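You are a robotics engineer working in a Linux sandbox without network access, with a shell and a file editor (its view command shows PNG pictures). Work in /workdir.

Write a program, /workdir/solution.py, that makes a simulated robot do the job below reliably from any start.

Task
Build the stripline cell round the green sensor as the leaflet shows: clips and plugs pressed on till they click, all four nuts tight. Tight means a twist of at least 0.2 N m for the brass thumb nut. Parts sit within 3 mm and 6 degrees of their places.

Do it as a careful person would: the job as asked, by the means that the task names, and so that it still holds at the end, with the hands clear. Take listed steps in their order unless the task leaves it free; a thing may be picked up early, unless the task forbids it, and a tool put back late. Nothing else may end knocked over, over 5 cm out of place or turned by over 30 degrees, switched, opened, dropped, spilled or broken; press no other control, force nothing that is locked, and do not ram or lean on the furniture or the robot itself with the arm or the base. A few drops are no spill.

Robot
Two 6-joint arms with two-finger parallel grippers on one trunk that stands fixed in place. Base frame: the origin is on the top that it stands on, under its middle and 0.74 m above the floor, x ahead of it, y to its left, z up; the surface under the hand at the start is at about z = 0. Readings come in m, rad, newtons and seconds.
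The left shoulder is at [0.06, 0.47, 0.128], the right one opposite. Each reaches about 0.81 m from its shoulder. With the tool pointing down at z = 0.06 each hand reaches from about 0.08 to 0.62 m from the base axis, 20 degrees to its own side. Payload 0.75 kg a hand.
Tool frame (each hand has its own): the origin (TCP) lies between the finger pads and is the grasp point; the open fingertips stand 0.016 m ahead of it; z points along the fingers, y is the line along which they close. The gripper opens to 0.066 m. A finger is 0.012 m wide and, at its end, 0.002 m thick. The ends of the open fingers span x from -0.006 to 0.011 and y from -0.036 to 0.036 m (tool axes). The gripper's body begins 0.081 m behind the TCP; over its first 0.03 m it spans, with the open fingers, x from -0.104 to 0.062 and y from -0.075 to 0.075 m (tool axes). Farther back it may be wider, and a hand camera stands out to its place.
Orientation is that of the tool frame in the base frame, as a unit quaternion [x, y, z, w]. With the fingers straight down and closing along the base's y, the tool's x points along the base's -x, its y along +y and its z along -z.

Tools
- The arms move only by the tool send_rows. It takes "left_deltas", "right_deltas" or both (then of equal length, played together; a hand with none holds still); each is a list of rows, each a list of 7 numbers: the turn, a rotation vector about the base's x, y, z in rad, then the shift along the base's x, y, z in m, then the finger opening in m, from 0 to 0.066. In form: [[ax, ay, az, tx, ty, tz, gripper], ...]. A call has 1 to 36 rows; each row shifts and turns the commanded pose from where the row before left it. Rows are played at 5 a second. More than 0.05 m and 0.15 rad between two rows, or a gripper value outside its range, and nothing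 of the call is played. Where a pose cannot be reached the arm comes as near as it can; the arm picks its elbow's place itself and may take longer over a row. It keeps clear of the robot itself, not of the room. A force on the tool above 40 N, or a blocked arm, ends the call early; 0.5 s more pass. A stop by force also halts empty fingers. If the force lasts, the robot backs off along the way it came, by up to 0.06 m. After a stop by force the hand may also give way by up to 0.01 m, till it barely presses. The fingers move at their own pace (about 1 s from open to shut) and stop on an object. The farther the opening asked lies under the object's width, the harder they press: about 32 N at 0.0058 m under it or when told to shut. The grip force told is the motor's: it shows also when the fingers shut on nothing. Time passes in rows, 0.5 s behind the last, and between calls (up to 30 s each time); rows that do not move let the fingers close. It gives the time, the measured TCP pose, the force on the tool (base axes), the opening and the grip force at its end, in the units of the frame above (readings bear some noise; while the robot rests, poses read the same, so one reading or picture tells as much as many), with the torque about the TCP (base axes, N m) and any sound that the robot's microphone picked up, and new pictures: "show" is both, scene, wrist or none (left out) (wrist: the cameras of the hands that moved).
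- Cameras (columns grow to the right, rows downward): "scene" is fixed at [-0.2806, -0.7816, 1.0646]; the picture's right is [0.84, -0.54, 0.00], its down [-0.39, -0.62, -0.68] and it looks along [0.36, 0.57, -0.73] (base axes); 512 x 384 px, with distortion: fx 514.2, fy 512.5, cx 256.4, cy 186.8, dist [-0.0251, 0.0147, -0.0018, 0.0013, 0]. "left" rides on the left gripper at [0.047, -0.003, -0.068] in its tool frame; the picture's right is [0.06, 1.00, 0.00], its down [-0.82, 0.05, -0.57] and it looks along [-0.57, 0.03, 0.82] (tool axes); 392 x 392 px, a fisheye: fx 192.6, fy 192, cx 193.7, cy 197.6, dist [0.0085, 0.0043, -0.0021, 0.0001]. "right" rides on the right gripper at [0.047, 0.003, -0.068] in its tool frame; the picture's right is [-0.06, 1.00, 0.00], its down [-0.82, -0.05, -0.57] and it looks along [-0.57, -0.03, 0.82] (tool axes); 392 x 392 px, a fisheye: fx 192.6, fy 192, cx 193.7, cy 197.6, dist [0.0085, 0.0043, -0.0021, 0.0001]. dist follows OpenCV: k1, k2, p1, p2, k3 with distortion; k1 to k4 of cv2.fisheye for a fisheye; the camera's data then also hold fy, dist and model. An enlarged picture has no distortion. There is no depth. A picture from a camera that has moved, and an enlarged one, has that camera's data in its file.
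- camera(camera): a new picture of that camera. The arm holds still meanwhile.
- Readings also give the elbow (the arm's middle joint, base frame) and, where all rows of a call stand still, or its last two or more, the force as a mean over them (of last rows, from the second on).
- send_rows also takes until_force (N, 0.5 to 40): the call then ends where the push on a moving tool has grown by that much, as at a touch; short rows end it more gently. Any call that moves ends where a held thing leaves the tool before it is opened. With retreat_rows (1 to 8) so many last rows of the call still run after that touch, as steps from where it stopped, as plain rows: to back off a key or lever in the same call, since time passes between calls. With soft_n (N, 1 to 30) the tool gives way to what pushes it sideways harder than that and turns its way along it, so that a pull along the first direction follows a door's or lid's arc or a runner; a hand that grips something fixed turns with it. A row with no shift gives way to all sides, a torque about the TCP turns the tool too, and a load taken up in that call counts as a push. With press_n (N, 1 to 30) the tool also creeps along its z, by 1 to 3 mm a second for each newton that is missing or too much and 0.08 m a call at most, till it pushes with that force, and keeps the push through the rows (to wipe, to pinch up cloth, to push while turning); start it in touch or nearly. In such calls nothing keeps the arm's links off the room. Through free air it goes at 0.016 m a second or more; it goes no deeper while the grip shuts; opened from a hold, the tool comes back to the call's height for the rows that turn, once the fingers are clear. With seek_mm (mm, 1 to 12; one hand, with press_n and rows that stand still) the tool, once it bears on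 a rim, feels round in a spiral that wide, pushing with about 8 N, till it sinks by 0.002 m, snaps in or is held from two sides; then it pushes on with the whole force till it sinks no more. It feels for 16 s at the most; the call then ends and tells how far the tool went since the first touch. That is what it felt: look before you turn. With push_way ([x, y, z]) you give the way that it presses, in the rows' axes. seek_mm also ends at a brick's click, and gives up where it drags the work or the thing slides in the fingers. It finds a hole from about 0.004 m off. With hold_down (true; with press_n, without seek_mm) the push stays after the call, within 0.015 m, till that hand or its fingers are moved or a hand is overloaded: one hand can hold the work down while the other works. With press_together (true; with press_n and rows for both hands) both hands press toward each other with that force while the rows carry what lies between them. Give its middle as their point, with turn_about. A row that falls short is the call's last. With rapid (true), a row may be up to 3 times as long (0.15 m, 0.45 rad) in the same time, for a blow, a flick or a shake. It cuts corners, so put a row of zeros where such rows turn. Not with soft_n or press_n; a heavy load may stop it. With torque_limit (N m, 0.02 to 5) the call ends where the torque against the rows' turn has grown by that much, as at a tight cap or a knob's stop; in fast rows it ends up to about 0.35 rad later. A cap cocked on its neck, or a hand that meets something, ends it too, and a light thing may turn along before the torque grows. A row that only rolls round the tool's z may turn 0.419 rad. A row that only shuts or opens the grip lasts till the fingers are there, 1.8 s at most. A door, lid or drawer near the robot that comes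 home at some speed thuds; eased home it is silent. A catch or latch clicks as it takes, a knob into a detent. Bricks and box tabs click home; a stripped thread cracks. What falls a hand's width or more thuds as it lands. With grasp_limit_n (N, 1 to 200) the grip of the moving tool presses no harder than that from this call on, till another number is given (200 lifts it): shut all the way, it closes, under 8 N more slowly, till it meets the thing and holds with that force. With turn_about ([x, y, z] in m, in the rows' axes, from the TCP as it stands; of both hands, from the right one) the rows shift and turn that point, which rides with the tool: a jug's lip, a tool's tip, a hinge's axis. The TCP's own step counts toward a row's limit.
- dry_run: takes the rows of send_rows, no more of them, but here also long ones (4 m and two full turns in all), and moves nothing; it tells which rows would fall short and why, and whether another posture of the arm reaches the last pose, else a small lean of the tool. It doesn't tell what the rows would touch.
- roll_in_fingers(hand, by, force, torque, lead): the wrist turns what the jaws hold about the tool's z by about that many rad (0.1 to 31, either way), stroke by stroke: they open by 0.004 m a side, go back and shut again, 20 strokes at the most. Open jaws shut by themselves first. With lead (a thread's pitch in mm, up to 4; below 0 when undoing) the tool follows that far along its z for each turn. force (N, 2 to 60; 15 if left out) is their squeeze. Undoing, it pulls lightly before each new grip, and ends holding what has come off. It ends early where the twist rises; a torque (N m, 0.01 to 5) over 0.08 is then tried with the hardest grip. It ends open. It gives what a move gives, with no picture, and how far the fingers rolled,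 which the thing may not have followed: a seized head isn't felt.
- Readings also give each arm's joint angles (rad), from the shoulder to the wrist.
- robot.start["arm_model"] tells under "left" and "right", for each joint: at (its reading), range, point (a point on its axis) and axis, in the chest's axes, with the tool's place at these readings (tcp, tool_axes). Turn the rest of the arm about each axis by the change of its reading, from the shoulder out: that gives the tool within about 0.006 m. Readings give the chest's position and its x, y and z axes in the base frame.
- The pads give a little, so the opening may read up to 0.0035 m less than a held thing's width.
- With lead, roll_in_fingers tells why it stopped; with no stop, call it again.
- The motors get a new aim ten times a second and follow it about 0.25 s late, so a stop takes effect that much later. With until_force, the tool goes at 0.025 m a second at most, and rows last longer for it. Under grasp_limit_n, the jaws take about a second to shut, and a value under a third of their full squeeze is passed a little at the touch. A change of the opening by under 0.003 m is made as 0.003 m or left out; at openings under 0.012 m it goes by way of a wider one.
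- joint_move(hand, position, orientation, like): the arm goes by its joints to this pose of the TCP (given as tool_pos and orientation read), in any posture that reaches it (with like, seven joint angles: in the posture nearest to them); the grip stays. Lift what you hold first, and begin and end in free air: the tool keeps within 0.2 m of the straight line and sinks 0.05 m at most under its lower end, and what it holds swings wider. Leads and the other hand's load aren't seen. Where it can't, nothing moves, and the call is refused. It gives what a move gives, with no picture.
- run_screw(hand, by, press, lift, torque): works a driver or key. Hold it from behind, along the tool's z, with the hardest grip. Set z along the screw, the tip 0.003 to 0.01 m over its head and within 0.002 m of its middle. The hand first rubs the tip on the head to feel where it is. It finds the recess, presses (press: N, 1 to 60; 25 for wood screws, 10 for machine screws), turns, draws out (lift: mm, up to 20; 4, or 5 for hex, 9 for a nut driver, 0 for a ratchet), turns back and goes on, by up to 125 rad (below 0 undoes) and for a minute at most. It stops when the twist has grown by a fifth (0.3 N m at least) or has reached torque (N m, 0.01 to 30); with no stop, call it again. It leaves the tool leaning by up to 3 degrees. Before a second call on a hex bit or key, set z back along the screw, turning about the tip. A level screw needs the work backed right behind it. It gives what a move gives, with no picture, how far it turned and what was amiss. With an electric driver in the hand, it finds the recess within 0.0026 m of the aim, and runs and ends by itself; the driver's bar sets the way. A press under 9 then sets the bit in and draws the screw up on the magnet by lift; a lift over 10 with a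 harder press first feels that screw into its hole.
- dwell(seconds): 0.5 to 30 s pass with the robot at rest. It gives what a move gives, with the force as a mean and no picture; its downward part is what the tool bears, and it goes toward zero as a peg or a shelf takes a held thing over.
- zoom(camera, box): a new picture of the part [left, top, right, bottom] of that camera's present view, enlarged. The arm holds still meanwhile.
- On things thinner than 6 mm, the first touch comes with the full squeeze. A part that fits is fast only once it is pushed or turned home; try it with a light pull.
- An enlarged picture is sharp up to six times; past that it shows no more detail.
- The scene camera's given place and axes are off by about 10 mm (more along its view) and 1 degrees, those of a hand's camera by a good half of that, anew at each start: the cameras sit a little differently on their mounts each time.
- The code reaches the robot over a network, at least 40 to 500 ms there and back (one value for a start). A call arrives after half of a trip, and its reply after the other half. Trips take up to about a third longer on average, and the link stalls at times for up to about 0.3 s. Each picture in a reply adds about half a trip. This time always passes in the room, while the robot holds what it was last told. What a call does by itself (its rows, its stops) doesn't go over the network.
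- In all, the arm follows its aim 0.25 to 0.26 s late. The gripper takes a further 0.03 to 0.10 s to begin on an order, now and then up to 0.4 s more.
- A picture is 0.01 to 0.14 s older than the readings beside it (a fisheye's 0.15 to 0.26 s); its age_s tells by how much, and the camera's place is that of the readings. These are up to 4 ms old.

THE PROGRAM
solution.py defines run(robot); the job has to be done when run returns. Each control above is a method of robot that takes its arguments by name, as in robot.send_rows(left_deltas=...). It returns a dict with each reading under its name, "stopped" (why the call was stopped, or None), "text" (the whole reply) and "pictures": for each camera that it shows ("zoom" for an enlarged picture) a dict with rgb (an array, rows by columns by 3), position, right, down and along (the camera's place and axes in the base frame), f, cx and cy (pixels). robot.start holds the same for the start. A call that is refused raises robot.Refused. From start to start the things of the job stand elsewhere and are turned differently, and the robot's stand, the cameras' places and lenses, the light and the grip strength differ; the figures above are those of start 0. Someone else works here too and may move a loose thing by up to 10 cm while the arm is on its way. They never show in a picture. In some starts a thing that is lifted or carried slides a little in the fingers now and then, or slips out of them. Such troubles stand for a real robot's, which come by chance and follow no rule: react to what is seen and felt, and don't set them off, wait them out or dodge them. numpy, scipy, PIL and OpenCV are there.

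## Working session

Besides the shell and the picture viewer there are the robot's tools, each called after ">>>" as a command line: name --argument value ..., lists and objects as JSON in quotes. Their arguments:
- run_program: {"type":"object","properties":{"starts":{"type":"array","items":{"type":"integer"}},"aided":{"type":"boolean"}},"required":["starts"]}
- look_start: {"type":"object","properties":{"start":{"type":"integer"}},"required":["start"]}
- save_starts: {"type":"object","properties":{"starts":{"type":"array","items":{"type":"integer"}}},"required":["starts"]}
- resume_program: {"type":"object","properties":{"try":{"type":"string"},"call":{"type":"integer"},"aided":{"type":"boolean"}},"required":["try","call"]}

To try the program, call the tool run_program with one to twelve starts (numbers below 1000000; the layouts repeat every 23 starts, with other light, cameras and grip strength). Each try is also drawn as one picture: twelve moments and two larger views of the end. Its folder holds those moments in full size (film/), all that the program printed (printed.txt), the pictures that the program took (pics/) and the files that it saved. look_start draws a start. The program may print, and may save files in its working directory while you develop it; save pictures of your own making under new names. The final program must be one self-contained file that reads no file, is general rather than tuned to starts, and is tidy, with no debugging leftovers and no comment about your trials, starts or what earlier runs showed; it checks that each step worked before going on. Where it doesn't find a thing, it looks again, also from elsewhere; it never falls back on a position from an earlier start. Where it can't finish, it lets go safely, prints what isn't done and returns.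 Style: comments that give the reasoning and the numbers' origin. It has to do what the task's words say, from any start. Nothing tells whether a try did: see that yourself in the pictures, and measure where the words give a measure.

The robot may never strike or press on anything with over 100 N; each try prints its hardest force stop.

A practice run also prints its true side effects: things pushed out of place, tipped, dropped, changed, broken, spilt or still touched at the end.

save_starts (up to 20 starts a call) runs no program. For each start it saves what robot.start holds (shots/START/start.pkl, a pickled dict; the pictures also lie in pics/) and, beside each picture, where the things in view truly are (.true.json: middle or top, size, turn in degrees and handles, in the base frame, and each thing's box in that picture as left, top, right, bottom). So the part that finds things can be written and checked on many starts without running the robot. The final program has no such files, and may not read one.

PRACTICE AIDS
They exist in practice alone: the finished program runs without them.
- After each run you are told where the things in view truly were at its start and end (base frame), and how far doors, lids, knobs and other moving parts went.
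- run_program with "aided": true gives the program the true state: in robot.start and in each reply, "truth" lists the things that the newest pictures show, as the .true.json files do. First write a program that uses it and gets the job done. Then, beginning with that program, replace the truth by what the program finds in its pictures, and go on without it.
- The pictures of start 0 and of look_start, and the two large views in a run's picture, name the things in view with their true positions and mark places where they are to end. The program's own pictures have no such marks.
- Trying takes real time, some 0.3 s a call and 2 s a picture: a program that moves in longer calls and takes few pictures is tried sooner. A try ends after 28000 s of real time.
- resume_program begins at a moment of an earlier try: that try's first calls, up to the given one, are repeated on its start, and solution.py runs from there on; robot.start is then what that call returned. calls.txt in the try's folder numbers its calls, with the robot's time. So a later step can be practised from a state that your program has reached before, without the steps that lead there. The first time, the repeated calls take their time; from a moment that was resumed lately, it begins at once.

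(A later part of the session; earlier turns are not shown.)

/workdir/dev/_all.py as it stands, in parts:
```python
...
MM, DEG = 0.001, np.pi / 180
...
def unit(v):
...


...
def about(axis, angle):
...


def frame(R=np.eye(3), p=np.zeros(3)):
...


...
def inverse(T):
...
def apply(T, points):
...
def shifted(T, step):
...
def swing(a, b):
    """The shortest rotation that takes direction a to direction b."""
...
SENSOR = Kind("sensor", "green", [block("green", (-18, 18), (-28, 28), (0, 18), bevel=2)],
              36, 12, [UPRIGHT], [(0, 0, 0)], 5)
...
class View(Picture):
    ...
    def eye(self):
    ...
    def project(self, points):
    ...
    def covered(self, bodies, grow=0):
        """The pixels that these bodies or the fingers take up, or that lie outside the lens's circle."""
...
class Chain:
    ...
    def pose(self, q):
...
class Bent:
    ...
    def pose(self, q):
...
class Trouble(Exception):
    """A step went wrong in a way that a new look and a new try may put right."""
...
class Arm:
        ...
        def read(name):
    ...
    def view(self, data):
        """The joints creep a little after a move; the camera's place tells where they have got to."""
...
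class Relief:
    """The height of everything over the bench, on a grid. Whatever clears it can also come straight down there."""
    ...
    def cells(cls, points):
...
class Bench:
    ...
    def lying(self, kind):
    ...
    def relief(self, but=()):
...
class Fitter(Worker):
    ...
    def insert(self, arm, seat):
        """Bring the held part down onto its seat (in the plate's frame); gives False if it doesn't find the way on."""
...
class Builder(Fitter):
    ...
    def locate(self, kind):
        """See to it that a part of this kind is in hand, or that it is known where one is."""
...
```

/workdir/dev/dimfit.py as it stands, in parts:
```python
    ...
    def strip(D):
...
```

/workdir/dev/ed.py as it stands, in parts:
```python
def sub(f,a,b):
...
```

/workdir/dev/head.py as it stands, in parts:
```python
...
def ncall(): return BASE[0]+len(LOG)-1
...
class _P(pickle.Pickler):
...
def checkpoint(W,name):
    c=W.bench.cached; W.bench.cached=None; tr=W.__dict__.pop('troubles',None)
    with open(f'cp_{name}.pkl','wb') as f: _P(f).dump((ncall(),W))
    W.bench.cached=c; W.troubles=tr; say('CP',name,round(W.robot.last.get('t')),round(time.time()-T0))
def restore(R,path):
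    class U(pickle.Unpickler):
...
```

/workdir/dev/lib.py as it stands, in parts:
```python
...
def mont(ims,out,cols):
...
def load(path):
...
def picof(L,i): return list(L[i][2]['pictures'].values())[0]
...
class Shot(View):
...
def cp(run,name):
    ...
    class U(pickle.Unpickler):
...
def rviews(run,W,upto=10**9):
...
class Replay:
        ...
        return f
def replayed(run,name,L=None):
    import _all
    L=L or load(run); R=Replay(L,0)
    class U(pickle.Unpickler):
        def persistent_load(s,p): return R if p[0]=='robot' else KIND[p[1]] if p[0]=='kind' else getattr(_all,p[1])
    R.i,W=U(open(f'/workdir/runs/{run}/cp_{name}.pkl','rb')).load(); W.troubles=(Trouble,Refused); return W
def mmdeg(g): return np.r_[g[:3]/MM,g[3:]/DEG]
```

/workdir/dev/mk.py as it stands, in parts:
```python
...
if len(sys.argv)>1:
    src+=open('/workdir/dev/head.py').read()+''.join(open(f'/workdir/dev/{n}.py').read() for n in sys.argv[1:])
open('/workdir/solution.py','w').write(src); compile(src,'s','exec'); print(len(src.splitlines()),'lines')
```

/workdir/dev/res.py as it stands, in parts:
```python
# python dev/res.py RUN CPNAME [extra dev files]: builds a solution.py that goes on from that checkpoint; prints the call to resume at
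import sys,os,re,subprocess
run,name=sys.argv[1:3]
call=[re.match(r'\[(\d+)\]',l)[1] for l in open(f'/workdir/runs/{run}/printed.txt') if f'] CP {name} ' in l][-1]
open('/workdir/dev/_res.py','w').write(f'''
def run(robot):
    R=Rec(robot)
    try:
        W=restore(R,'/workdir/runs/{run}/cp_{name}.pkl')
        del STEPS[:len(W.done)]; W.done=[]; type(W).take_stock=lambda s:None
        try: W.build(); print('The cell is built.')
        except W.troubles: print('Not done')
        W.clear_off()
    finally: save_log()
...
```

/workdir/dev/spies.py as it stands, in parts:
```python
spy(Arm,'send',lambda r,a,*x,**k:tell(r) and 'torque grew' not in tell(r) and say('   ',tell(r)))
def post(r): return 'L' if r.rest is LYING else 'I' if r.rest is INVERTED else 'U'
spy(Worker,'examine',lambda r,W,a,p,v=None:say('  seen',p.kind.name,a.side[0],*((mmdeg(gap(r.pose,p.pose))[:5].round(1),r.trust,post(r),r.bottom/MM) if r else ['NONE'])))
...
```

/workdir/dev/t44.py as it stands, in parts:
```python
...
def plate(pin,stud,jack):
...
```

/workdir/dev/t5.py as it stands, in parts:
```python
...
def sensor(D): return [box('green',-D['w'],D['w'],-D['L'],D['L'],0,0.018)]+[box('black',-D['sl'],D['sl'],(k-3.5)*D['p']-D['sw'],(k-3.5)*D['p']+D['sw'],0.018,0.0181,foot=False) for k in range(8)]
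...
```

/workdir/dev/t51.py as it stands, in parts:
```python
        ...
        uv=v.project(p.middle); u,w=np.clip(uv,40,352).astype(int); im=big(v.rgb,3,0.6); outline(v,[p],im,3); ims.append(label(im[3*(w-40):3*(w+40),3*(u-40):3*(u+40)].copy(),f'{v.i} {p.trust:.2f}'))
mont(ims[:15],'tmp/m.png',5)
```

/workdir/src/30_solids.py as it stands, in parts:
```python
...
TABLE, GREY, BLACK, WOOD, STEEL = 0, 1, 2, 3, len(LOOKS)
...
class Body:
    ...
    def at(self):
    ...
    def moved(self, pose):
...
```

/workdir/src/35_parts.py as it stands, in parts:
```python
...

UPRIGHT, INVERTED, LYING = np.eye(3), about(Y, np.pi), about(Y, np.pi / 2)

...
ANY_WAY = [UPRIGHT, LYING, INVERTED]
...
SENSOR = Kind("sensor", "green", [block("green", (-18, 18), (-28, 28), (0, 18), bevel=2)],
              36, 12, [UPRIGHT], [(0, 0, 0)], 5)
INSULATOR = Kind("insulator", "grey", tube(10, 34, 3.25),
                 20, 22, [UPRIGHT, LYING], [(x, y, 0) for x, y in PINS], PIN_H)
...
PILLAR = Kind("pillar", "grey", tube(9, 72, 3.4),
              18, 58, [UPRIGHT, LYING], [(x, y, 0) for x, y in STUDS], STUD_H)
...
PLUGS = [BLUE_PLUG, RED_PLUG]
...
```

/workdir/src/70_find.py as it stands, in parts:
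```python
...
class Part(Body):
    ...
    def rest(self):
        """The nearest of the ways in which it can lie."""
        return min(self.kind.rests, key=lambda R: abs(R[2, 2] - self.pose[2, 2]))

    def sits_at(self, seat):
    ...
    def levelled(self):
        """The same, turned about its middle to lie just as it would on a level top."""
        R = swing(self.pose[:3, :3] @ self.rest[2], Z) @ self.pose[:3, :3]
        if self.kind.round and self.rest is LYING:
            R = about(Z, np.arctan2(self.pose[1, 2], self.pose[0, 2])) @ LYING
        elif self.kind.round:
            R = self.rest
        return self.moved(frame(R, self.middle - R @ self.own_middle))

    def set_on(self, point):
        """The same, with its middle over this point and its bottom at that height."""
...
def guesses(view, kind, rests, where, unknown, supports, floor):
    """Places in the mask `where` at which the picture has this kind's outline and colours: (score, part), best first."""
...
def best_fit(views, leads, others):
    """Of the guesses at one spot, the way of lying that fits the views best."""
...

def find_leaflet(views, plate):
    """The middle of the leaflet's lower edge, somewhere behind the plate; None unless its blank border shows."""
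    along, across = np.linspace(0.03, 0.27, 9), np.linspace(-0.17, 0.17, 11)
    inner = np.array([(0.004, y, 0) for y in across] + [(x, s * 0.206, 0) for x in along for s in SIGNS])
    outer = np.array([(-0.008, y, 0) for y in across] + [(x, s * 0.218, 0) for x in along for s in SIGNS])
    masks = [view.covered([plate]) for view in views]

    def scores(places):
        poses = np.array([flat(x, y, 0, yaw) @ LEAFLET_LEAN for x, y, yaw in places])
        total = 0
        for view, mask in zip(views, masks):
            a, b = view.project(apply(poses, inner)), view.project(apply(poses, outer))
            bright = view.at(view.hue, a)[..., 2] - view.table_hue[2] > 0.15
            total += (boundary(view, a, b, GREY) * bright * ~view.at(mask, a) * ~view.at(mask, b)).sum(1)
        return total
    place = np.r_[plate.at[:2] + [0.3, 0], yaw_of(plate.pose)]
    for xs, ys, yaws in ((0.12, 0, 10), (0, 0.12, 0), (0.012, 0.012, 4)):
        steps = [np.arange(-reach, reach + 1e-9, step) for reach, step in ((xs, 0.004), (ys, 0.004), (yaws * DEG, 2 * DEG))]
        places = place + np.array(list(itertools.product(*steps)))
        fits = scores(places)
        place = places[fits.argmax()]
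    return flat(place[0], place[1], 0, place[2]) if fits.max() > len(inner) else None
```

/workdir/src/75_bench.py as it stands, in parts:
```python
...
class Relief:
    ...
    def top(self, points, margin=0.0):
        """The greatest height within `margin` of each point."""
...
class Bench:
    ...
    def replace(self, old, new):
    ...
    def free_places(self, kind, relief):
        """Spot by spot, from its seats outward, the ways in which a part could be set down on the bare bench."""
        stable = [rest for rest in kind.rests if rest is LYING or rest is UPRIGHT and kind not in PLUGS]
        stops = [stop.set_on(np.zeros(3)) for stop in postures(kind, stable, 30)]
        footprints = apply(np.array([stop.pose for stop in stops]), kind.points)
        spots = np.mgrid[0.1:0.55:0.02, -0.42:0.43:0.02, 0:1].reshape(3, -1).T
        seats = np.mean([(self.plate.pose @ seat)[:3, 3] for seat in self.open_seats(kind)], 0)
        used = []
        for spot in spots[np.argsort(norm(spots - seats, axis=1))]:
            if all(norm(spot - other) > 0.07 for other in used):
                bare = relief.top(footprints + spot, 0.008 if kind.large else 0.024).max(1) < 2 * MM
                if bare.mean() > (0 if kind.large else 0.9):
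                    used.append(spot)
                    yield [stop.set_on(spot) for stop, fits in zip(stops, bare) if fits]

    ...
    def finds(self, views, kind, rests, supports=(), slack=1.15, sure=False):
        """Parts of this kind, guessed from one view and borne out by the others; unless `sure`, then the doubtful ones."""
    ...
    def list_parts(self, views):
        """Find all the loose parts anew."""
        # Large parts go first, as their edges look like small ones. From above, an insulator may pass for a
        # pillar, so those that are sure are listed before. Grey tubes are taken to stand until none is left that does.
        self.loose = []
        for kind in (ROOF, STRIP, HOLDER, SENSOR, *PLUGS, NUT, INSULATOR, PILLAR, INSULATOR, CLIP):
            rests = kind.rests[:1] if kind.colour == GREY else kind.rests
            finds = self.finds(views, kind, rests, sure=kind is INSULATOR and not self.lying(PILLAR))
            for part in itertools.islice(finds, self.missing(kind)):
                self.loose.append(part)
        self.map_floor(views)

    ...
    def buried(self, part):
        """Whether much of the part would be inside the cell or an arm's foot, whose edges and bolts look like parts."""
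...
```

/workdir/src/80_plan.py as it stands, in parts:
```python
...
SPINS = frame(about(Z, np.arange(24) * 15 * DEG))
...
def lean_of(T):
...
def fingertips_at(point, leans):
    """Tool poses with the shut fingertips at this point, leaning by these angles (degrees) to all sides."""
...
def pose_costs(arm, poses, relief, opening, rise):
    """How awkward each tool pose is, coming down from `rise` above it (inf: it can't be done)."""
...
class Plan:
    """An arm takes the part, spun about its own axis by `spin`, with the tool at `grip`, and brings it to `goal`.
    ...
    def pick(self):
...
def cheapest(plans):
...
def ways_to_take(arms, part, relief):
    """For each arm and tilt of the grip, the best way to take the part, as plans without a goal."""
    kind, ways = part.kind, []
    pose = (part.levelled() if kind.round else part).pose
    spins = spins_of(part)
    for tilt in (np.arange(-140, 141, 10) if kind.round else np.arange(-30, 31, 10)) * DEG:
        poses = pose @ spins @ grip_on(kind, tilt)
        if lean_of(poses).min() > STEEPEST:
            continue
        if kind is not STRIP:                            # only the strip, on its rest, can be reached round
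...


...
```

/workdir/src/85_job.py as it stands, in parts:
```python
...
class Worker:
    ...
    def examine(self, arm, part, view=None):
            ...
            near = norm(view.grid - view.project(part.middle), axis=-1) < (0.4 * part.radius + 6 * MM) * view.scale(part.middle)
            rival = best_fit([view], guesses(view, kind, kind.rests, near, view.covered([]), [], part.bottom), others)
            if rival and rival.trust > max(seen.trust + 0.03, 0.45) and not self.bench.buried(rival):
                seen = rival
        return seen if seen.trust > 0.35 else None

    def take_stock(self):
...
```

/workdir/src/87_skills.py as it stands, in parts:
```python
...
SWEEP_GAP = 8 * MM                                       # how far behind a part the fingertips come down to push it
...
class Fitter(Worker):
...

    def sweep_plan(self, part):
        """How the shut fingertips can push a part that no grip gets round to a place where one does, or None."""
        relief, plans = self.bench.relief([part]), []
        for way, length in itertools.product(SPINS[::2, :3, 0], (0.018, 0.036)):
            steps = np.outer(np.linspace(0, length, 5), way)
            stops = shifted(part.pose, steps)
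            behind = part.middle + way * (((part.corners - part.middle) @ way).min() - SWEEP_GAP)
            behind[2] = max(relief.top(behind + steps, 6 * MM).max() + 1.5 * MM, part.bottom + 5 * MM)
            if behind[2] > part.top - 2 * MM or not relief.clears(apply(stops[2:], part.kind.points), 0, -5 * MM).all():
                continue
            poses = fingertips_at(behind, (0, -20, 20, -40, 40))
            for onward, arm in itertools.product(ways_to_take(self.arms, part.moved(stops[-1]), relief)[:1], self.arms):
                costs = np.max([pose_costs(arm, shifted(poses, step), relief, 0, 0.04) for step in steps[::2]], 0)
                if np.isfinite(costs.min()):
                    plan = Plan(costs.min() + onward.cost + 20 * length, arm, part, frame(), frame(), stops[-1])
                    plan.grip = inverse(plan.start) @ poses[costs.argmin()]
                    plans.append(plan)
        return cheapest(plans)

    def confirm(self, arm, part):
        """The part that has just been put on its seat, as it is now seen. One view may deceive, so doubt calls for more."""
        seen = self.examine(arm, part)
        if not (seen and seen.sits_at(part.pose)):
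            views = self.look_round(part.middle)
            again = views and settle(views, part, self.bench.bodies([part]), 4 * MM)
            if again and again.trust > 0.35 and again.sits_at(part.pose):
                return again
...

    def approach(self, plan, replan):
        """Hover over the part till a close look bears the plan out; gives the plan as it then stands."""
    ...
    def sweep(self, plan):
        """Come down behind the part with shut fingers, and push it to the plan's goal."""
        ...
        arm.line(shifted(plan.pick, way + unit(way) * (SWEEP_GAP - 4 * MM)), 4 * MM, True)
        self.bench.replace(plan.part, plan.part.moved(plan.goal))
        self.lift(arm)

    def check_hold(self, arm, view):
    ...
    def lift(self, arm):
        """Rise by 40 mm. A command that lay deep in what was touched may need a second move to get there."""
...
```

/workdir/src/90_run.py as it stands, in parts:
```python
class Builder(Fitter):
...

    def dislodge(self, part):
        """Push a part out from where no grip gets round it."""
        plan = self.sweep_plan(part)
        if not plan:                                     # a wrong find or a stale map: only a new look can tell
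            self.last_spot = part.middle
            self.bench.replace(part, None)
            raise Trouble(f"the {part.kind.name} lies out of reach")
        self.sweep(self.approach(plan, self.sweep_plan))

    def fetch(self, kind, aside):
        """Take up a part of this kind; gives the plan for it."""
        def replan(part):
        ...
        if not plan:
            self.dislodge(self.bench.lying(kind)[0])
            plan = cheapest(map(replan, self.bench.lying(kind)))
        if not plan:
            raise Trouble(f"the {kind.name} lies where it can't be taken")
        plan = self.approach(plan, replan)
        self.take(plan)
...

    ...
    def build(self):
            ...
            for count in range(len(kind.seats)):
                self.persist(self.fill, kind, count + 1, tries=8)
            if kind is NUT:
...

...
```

>>> run_program --starts '[9,10]'

```text
start 9: the program ran to its end; ended at 886 s after 370 calls; force stops 0; side effects: none; picture: runs/048_start9/film.png
truly, at the start (base frame, m): pillar middle [0.385, 0.258, 0.044], turned 179.0 degrees; pillar middle [0.384, 0.206, 0.044], turned 179.0 degrees; pillar middle [0.333, 0.259, 0.044], turned 179.0 degrees; pillar middle [0.332, 0.207, 0.044], turned 179.0 degrees; white insulator middle [0.222, 0.315, 0.017], turned -34.0 degrees; white insulator middle [0.229, 0.376, 0.017], turned 50.0 degrees; green sensor middle [0.3, -0.365, 0.009], turned -27.0 degrees; copper strip middle [0.482, 0.114, 0.013], turned -95.0 degrees; cell roof middle [0.501, -0.121, 0.026], turned 92.0 degrees; brass thumb nut middle [0.534, -0.32, 0.009], turned 29.0 degrees; brass thumb nut middle [0.206, -0.39, 0.009], turned 170.0 degrees; brass thumb nut middle [0.063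, -0.276, 0.009], turned -157.0 degrees; brass thumb nut middle [0.096, -0.047, 0.009], turned 36.0 degrees; contact clip middle [0.181, 0.051, 0.008], turned 49.0 degrees; contact clip middle [0.142, 0.137, 0.008], turned -62.0 degrees; blue attenuator middle [0.121, -0.11, 0.009], turned 2.0 degrees
truly, at the end (base frame, m): pillar middle [0.385, 0.258, 0.044], turned 179.0 degrees; pillar middle [0.384, 0.206, 0.044], turned 179.0 degrees; pillar middle [0.333, 0.259, 0.044], turned 179.0 degrees; pillar middle [0.332, 0.207, 0.044], turned 179.0 degrees; white insulator middle [0.222, 0.315, 0.017], turned -34.0 degrees; white insulator middle [0.229, 0.376, 0.017], turned 50.0 degrees; green sensor middle [0.294, -0.395, 0.028], turned 124.0 degrees; copper strip middle [0.482, 0.114, 0.013], turned -95.0 degrees; cell roof middle [0.501, -0.121, 0.026], turned 92.0 degrees; brass thumb nut middle [0.534, -0.32, 0.009], turned 29.0 degrees; brass thumb nut middle [0.206, -0.39, 0.009], turned 170.0 degrees; brass thumb nut middle [0.063, -0.276, 0.009], turned -157.0 degrees; brass thumb nut middle [0.096, -0.047, 0.009], turned 36.0 degrees; contact clip middle [0.181, 0.051, 0.008], turned 49.0 degrees; contact clip middle [0.142, 0.137, 0.008], turned -62.0 degrees; blue attenuator middle [0.121, -0.11, 0.009], turned 2.0 degrees
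[43] missing [] weak []
[43] CP sensor0 88 125
[46]   seen sensor r NONE
Trouble: the sensor is no longer where it was
[46] TROUBLE above
[48] CP sensor0 124 145
[58]   seen sensor r [ 0.4  0.8 -0.1 -0.3  0. ] 0.76 U 1.02
[58] hunt sensor [([0.279, -0.448, 0.01], 'U', 0.76)]
[61]   seen sensor r [ 0.3 -0.1 -0.2  0.4 -1. ] 0.72 U 0.41
[61] take sensor r direct 0.39 1 0 [0.279, -0.448, 0.01]
[66] DROP sensor [0.301, -0.396, 0.168]
[67]     heard: thud
[68]   plate [0. 0. 0.] [0 0 0] trim [0. 0. 0. 0. 0. 0.] None
Trouble: dropped
[68] TROUBLE above
[69] CP sensor0 165 177
Trouble: no sensor is to be seen
[118] TROUBLE above
[119] CP sensor0 282 326
Trouble: no sensor is to be seen
[168] TROUBLE above
[169] CP sensor0 403 475
Trouble: no sensor is to be seen
[218] TROUBLE above
[219] CP sensor0 523 615
Trouble: no sensor is to be seen
[268] TROUBLE above
[269] CP sensor0 642 750
Trouble: no sensor is to be seen
[318] TROUBLE above
[319] CP sensor0 763 890
Trouble: no sensor is to be seen
[368] TROUBLE above
Not done: sensor, insulator, strip, clip, pillar, roof, nut, blue plug, red plug

start 10: the program ran to its end; ended at 246 s after 121 calls; force stops 0; side effects: none; picture: runs/048_start10/film.png
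truly, at the start (base frame, m): pillar middle [0.372, 0.245, 0.044], turned 180.0 degrees; pillar middle [0.371, 0.193, 0.044], turned 180.0 degrees; pillar middle [0.32, 0.246, 0.044], turned 180.0 degrees; pillar middle [0.319, 0.194, 0.044], turned 180.0 degrees; white insulator middle [0.322, 0.301, 0.017], turned -173.0 degrees; white insulator middle [0.125, 0.279, 0.017], turned 83.0 degrees; green sensor middle [0.451, -0.209, 0.009], turned -75.0 degrees; copper strip middle [0.459, 0.159, 0.013], turned -88.0 degrees; cell roof middle [0.486, -0.042, 0.026], turned 82.0 degrees; brass thumb nut middle [0.468, -0.357, 0.009], turned 0.0 degrees; brass thumb nut middle [0.128, -0.17, 0.017], turned -175.0 degrees; brass thumb nut middle [0.277, -0.296, 0.009], turned 74.0 degrees; brass thumb nut middle [0.129, -0.284, 0.009], turned 68.0 degrees; contact clip middle [0.394, 0.355, 0.008], turned 129.0 degrees; contact clip middle [0.145, 0.191, 0.008], turned -142.0 degrees; blue attenuator middle [0.518, -0.189, 0.009], turned 171.0 degrees
truly, at the end (base frame, m): pillar middle [0.372, 0.245, 0.044], turned 180.0 degrees; pillar middle [0.371, 0.193, 0.044], turned 180.0 degrees; pillar middle [0.32, 0.246, 0.044], turned 180.0 degrees; pillar middle [0.319, 0.194, 0.044], turned 180.0 degrees; white insulator middle [0.322, 0.301, 0.017], turned -173.0 degrees; white insulator middle [0.125, 0.279, 0.017], turned 83.0 degrees; green sensor middle [0.356, -0.201, 0.009], turned -177.0 degrees; copper strip middle [0.459, 0.159, 0.013], turned -88.0 degrees; cell roof middle [0.486, -0.042, 0.026], turned 82.0 degrees; brass thumb nut middle [0.468, -0.357, 0.009], turned 0.0 degrees; brass thumb nut middle [0.128, -0.17, 0.017], turned -175.0 degrees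; brass thumb nut middle [0.277, -0.296, 0.009], turned 74.0 degrees; brass thumb nut middle [0.129, -0.284, 0.009], turned 68.0 degrees; contact clip middle [0.394, 0.355, 0.008], turned 129.0 degrees; contact clip middle [0.145, 0.191, 0.008], turned -142.0 degrees; blue attenuator middle [0.518, -0.189, 0.009], turned 171.0 degrees
[43] missing [] weak [('pillar', 0.41)]
[43] CP sensor0 85 118
[46]   seen sensor r [ 0.1 -1.1 -2.7 -2.5 -0.4] 0.77 U -2.01
[46] take sensor r direct 0.34 2 0 [0.448, -0.215, 0.008]
[50] DROP sensor [0.338, -0.191, 0.165]
[51]     heard: thud
[52]   plate [0. 0. 0.] [0 0 0] trim [0. 0. 0. 0. 0. 0.] None
Trouble: dropped
[52] TROUBLE above
[53] CP sensor0 131 146
[62]   seen sensor r [ 0.1  1.3 10.8 -0.1  3.8] 0.56 U 14.8
[62] hunt sensor [([0.352, -0.208, 0.026], 'U', 0.56)]
[65]   seen sensor r [ 0.1  0.9 -3.4  1.  -2.6] 0.51 U 12.57
[65] take sensor r direct 0.38 1 0 [0.352, -0.208, 0.022]
Trouble: the fingers did not get the sensor
[67] TROUBLE above
[69] CP sensor0 156 168
[72]   seen sensor r [ -0.4   3.1 -13.9   0.9   2.1] 0.75 U -2.69
Trouble: the sensor lies where it can't be taken
[72] TROUBLE above
[74] CP sensor0 166 176
Trouble: the sensor lies out of reach
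[74] TROUBLE above
[76] CP sensor0 169 178
[85]   seen sensor r [ 0.7  0.3 -0.8  0.2 -0. ] 0.74 U -0.09
[85] hunt sensor [([0.354, -0.205, 0.009], 'U', 0.74)]
Trouble: the sensor lies out of reach
[85] TROUBLE above
[87] CP sensor0 192 197
[96]   seen sensor r [ 0.7  0.7 -1.4  0.  -0.3] 0.74 U -0.19
[96] hunt sensor [([0.354, -0.204, 0.009], 'U', 0.74)]
Trouble: the sensor lies out of reach
[96] TROUBLE above
[98] CP sensor0 209 212
[107]   seen sensor r [ 0.5  0.5 -1.   0.3 -0.6] 0.74 U -0.27
[107] hunt sensor [([0.354, -0.204, 0.009], 'U', 0.74)]
Trouble: the sensor lies out of reach
[107] TROUBLE above
[109] CP sensor0 226 227
[118]   seen sensor r [ 0.7  0.4 -2.3 -0.3 -1. ] 0.75 U -0.57
[118] hunt sensor [([0.354, -0.204, 0.009], 'U', 0.75)]
Trouble: the sensor lies out of reach
[118] TROUBLE above
Not done: sensor, insulator, strip, clip, pillar, roof, nut, blue plug, red plug
```

```bash
cd /workdir && ls -la runs/048_start10/cp_* && cat > dev/t50.py <<'EOF'
import sys,time; sys.path.insert(0,'dev')
from lib import *
L=load('048_start10'); W=replayed('048_start10','sensor0',L)
W.locate(SENSOR); p=W.bench.lying(SENSOR)[0]; print(p.middle,p.bottom,p.pose[:3,1],W.plate.at)
r=W.bench.relief([p]); (i0,j0),(i1,j1)=Relief.cells(p.middle+np.outer([-1,1],[0.09]*3))
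h=r.heights[i0:i1,j0:j1]; im=cv2.resize(cv2.applyColorMap(np.uint8(np.clip(h/0.04,0,1)*255),cv2.COLORMAP_TURBO)[...,::-1],None,fx=4,fy=4,interpolation=0).copy()
for c in Relief.cells(apply(p.pose,p.kind.points)): cv2.circle(im,(int((c[1]-j0)*4+2),int((c[0]-i0)*4+2)),1,(255,255,255),-1)
L9=load('048_start9')
mont([im,picof(L,61)['rgb'],picof(L,62)['rgb'],picof(L9,61)['rgb'],picof(L9,71)['rgb'],picof(L9,73)['rgb']],'tmp/m.png',3)
EOF
python dev/t50.py
```

```text
-rw-r--r-- 1 agent agent 824243 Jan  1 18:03 runs/048_start10/cp_sensor0.pkl
[ 0.3538 -0.2044  0.0088] -0.0005711812661428172 [-0.9994 -0.0314 -0.013 ] [ 0.2842 -0.0228  0.012 ]
```

View /workdir/tmp/m.png

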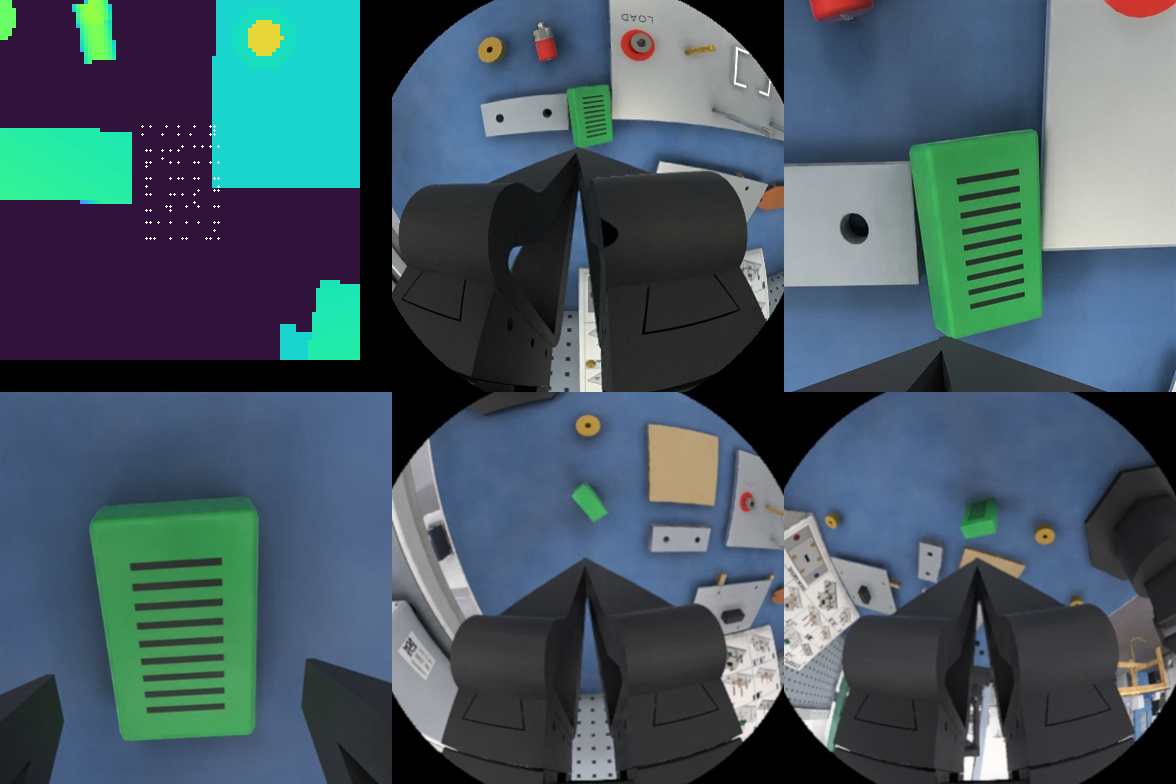

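```bash
cd /workdir && cat > tmp/e.py <<'EOF'
import sys; sys.path.insert(0,'dev')
from ed import *
f='src/35_parts.py'
sub(f,"UPRIGHT, INVERTED, LYING = np.eye(3), about(Y, np.pi), about(Y, np.pi / 2)","UPRIGHT, INVERTED, LYING, ON_END = np.eye(3), about(Y, np.pi), about(Y, np.pi / 2), about(X, np.pi / 2)")
sub(f,"36, 12, [UPRIGHT], [(0, 0, 0)], 5)","36, 12, ANY_WAY + [ON_END], [(0, 0, 0)], 5)")
f='src/70_find.py'
sub(f,'''        return min(self.kind.rests, key=lambda R: abs(R[2, 2] - self.pose[2, 2]))
''','''        x, y, z = self.pose[2, :3]                       # the way up, in its own axes
        up = [np.hypot(x, y), 0, z] if self.kind.round else [abs(x), abs(y), z]
        return max(self.kind.rests, key=lambda R: np.r_[np.abs(R[2, :2]), R[2, 2]] @ up)
''')
sub(f,'''        R = swing(self.pose[:3, :3] @ self.rest[2], Z) @ self.pose[:3, :3]
        if self.kind.round and self.rest is LYING:
            R = about(Z, np.arctan2(self.pose[1, 2], self.pose[0, 2])) @ LYING
        elif self.kind.round:
            R = self.rest
''','''        if not self.kind.round:
            up = self.pose[:3, :3] @ self.rest[2]
            R = swing(up * np.sign(up[2]), Z) @ self.pose[:3, :3]
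        elif self.rest is LYING:
            R = about(Z, np.arctan2(self.pose[1, 2], self.pose[0, 2])) @ LYING
        else:
            R = self.rest
''')
sub(f,'''def find_leaflet(''','''def by_its_slots(view, sensor):
    """The sensor with its slotted top to the right side, if this view shows one of its two broad faces."""
    facing = unit(view.eye - sensor.middle) @ sensor.pose[:3, 2]
    face = apply(sensor.pose, np.mgrid[-6:7:6, -16:16:0.5, 0:1].reshape(3, -1).T * MM + Z * 0.018 * (facing > 0))
    slotted = (view.at(view.odds, view.project(face))[:, SENSOR.colour] < 0.5).mean() > 0.1
    if abs(facing) < 0.35 or slotted == (facing > 0):
        return sensor
    return sensor.moved(sensor.pose @ frame(INVERTED, Z * 0.018))


def find_leaflet(''')
f='src/75_bench.py'
sub(f,"Grey tubes are taken to stand until none is left that does.","Some kinds are taken to stand until none is left that does.")
sub(f,"rests = kind.rests[:1] if kind.colour == GREY else kind.rests","rests = [UPRIGHT] if kind in (SENSOR, INSULATOR, PILLAR) else kind.rests")
sub(f,"stable = [rest for rest in kind.rests if rest is LYING or rest is UPRIGHT and kind not in PLUGS]","stable = [LYING] if kind in PLUGS else [rest for rest in kind.rests if rest is not INVERTED]")
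f='src/80_plan.py'
sub(f,"np.arange(-140, 141, 10) if kind.round else np.arange(-30, 31, 10)","np.arange(-30, 31, 10) if kind.large else np.arange(-140, 141, 10)")
f='src/85_job.py'
sub(f,'''            rival = best_fit([view], guesses(view, kind, kind.rests, near, view.covered([]), [], part.bottom), others)
            if rival and rival.trust > max(seen.trust + 0.03, 0.45) and not self.bench.buried(rival):
                seen = rival
        return seen if seen.trust > 0.35 else None
''','''            for level in [part.bottom] + [0] * (7 * MM < part.bottom < 0.025):
                rival = best_fit([view], guesses(view, kind, kind.rests, near, view.covered([]), [], level), others)
                if rival and rival.trust > max(seen.trust + 0.03, 0.45) and not self.bench.buried(rival):
                    seen = rival
        if seen.trust < 0.35:
            return None
        return by_its_slots(view, seen) if kind is SENSOR else seen
''')
f='src/87_skills.py'
s=open(f).read()
a=s.index("    def sweep_plan(self"); b=s.index("    def confirm(self")
s=s[:a]+'''    def sweep_plan(self, part):
        """How the shut fingertips can push a part that no grip gets round to a place where one does, or None."""
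        relief, plans = self.bench.relief([part]), []
        for way, length in itertools.product(SPINS[::2, :3, 0], (0.018, 0.036, 0.054)):
            steps = np.outer(np.linspace(0, length, 5), way)
            stops = shifted(part.pose, steps)
            points = apply(stops, part.kind.points)
            blocked = (relief.top(points) > points[..., 2] + 5 * MM).mean(1)      # what it touches seems to overlap it
            onward = blocked.max() < blocked[0] + 0.04 and ways_to_take(self.arms, part.moved(stops[-1]), relief)
            depth = -((part.corners - part.middle) @ way).min()
            behind = part.middle - way * (depth + SWEEP_GAP)
            # Where no other place would help, a push at its top may tip it over, best across its thinnest way.
            low = part.bottom + 5 * MM if onward else part.top - 5 * MM
            behind[2] = max(relief.top(behind + steps, 6 * MM).max() + 1.5 * MM, low)
            if onward is False or behind[2] > part.top - 2 * MM:
                continue
            poses = fingertips_at(behind, (0, -20, 20, -40, 40))
            for arm in self.arms:
                costs = np.max([pose_costs(arm, shifted(poses, step), relief, 0, 0.04) for step in steps[::2]], 0)
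                cost = costs.min() + (onward[0].cost + 20 * length if onward else 10 + 500 * depth - length)
                if np.isfinite(cost):
                    plans.append(Plan(cost, arm, part, frame(), frame(), stops[-1]))
                    plans[-1].grip = inverse(plans[-1].start) @ poses[costs.argmin()]
        return cheapest(plans)

'''+s[b:]
s=s.replace("blocked.max() < blocked[0] + 0.04 and ways","bool(blocked.max() < blocked[0] + 0.04) and ways")
s=s.replace('''        self.bench.replace(plan.part, plan.part.moved(plan.goal))
        self.lift(arm)
''','''        self.lift(arm)
''')
open(f,'w').write(s)
f='src/90_run.py'
s=open(f).read()
a=s.index("    def dislodge(self"); b=s.index("    def fetch(self")
s=s[:a]+'''    def dislodge(self, part):
        """Push a part out from where no grip gets round it. It has to be looked for anew, also if that can't be done."""
        plan = self.sweep_plan(part)
        if plan:
            plan = self.approach(plan, self.sweep_plan)
            self.sweep(plan)
            part = plan.part
        self.last_spot = part.middle
        self.bench.replace(part, None)

'''+s[b:]
s=s.replace('''            self.dislodge(self.bench.lying(kind)[0])
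            plan = cheapest(map(replan, self.bench.lying(kind)))
        if not plan:
            raise Trouble(f"the {kind.name} lies where it can't be taken")
''','''            self.dislodge(self.bench.lying(kind)[0])
            raise Trouble(f"the {kind.name} lay where it couldn't be taken")
''').replace("count + 1, tries=8)","count + 1, tries=10)")
open(f,'w').write(s)
sub('dev/head.py','''    with open(f'cp_{name}.pkl','wb') as f: _P(f).dump((ncall(),W))
''','''    with open(f'cp_{name}.pkl','wb') as f: _P(f).dump((ncall(),W))
    __import__('shutil').copy(f'cp_{name}.pkl',f'at_{ncall()}.pkl')
''')
sub('dev/lib.py','''R.i,W=U(open(f'/workdir/runs/{run}/cp_{name}.pkl','rb')).load();''','''R.i,W=U(open(f'/workdir/runs/{run}/'+(f'at_{name}.pkl' if isinstance(name,int) else f'cp_{name}.pkl'),'rb')).load(); R.i-=base_of(run,L);''')
sub('dev/lib.py','''def replayed(''','''def base_of(run,L): return int(open(f'/workdir/runs/{run}/calls.txt').read().strip().split('\\n')[-1].split()[0])-(len(L)-1)
def replayed(''')
sub('dev/res.py','''call=[re.match''','''call=name if name.isdigit() else [re.match''')
sub('dev/res.py','''cp_{name}.pkl')''','''{"at" if name.isdigit() else "cp"}_{name}.pkl')''')
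sub('dev/spies.py',"def post(r): return 'L' if","def post(r): return 'E' if r.rest is ON_END else 'L' if")
EOF
python tmp/e.py; grep -n "def moved" -A6 src/30_solids.py; cat > dev/t50.py <<'EOF'
import sys,time; sys.path.insert(0,'dev')
from lib import *
np.set_printoptions(precision=3)
L=load('048_start10'); W=replayed('048_start10','sensor0',L); t=time.time()
W.locate(SENSOR); p=W.bench.lying(SENSOR)[0]; print(p.middle,p.pose[2,:3],p.trust,time.time()-t); t=time.time()
s=W.sweep_plan(p); print(time.time()-t,s.cost,s.arm.side,(s.goal-p.pose)[:3,3],s.pick[:3,3],lean_of(s.pick)/DEG)
L=load('048_start9'); W=cp('048_start9','sensor0'); V=[v for v in rviews('048_start9',W,75) if v.i>69]
p=next(W.bench.finds(V,SENSOR,SENSOR.rests,(),2)); print(p.middle,p.pose[2,:3],p.trust); W.bench.loose.append(p)
for v in V: print(by_its_slots(v,p).pose[:3,2],unit(v.eye - p.middle) @ p.pose[:3, 2])
for R in SENSOR.rests:
    q=Part(SENSOR,frame(about(Z,0.5)@R)).set_on(np.array([0.29,-0.39,0])); W.bench.loose[-1]=q; t=time.time()
    s=W.plan(q) or W.sweep_plan(q); print(R[2],s and (s.direct,round(s.cost,2),s.goal[2,:3],round(lean_of(s.pick)/DEG),s.pick[2,3]),time.time()-t)
EOF
python dev/t50.py
```

```text
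155:    def moved(self, pose):
156-        twin = copy.copy(self)
157-        twin.pose = pose
158-        return twin
159-
160-    def edges(self, eye, step):
161-        """Edge samples in the outer frame: points, tangents, outward directions, and the sharp edges' points."""Traceback (most recent call last):
  File "/workdir/dev/t50.py", line 5, in <module>
    W.locate(SENSOR); p=W.bench.lying(SENSOR)[0]; print(p.middle,p.pose[2,:3],p.trust,time.time()-t); t=time.time()
    ~~~~~~~~^^^^^^^^
  File "/workdir/dev/_all.py", line 2298, in locate
    self.hunt(kind, self.last_spot)
    ~~~~~~~~~^^^^^^^^^^^^^^^^^^^^^^
  File "/workdir/dev/_all.py", line 1847, in hunt
    if self.search(views, kind, ()) or not grey and self.search(views, kind, bench.supports()):
       ~~~~~~~~~~~^^^^^^^^^^^^^^^^^
  File "/workdir/dev/_all.py", line 1834, in search
    seen = self.examine(arm, part, view)
  File "/workdir/dev/_all.py", line 1818, in examine
    for level in [part.bottom] + [0] * (7 * MM < part.bottom < 0.025):
                                 ~~~~^~~~~~~~~~~~~~~~~~~~~~~~~~~~~~~~
TypeError: can't multiply sequence by non-int of type 'numpy.bool'
```

```bash
cd /workdir && wc -l src/* && grep -n "7 \* MM < part.bottom" src/*.py && cat dev/t50.py && cat dev/butter.py && cat dev/ed.py
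```

```text
    99 src/10_geom.py
    76 src/20_cam.py
   184 src/30_solids.py
   142 src/35_parts.py
    67 src/38_view.py
   162 src/40_fit.py
    88 src/50_kin.py
   209 src/60_arm.py
   134 src/65_calib.py
   150 src/70_find.py
   219 src/75_bench.py
   152 src/80_plan.py
   173 src/85_job.py
   379 src/87_skills.py
   160 src/90_run.py
  2394 total
src/85_job.py:136:            for level in [part.bottom] + [0] * (7 * MM < part.bottom < 0.025):
import sys,time; sys.path.insert(0,'dev')
from lib import *
np.set_printoptions(precision=3)
L=load('048_start10'); W=replayed('048_start10','sensor0',L); t=time.time()
W.locate(SENSOR); p=W.bench.lying(SENSOR)[0]; print(p.middle,p.pose[2,:3],p.trust,time.time()-t); t=time.time()
s=W.sweep_plan(p); print(time.time()-t,s.cost,s.arm.side,(s.goal-p.pose)[:3,3],s.pick[:3,3],lean_of(s.pick)/DEG)
L=load('048_start9'); W=cp('048_start9','sensor0'); V=[v for v in rviews('048_start9',W,75) if v.i>69]
p=next(W.bench.finds(V,SENSOR,SENSOR.rests,(),2)); print(p.middle,p.pose[2,:3],p.trust); W.bench.loose.append(p)
for v in V: print(by_its_slots(v,p).pose[:3,2],unit(v.eye - p.middle) @ p.pose[:3, 2])
for R in SENSOR.rests:
    q=Part(SENSOR,frame(about(Z,0.5)@R)).set_on(np.array([0.29,-0.39,0])); W.bench.loose[-1]=q; t=time.time()
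    s=W.plan(q) or W.sweep_plan(q); print(R[2],s and (s.direct,round(s.cost,2),s.goal[2,:3],round(lean_of(s.pick)/DEG),s.pick[2,3]),time.time()-t)
# stress test: the first carry of some parts is cut short and the fingers open
import random
RND=random.Random(); DROPPED=set()
_follow=Arm.follow
def follow(a,path,rest=1,touching=False):
    key=a.held and (a.held.kind.name,FITS[0])
    if a.held and len(path)>9 and key not in DROPPED and not touching:
        DROPPED.add(key)
        if RND.random()<DROP_RATE:
            _follow(a,path[:RND.randint(2,len(path))],0)
            say('DROP',a.held.kind.name,(a.pose@a.held.pose)[:3,3].round(3).tolist())
            a.set_grip(min(a.width+0.008,OPEN)); a.set_grip(0)
            raise Trouble('dropped')
    return _follow(a,path,rest,touching)
Arm.follow=follow
FITS=[0]; DROP_RATE=0.6
_fill=Builder.fill
def fill(W,k,n): FITS[0]=n; return _fill(W,k,n)
Builder.fill=fill
def sub(f,a,b):
    f='/workdir/'+f; s=open(f).read(); assert s.count(a)==1,(f,a,s.count(a)); open(f,'w').write(s.replace(a,b,1))
def cut(f,a,b,new):
    """replace from a up to (not including) b; b=None: to the end"""
    f='/workdir/'+f; s=open(f).read(); i=s.index(a); j=len(s) if b is None else s.index(b,i); open(f,'w').write(s[:i]+new+s[j:])
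```

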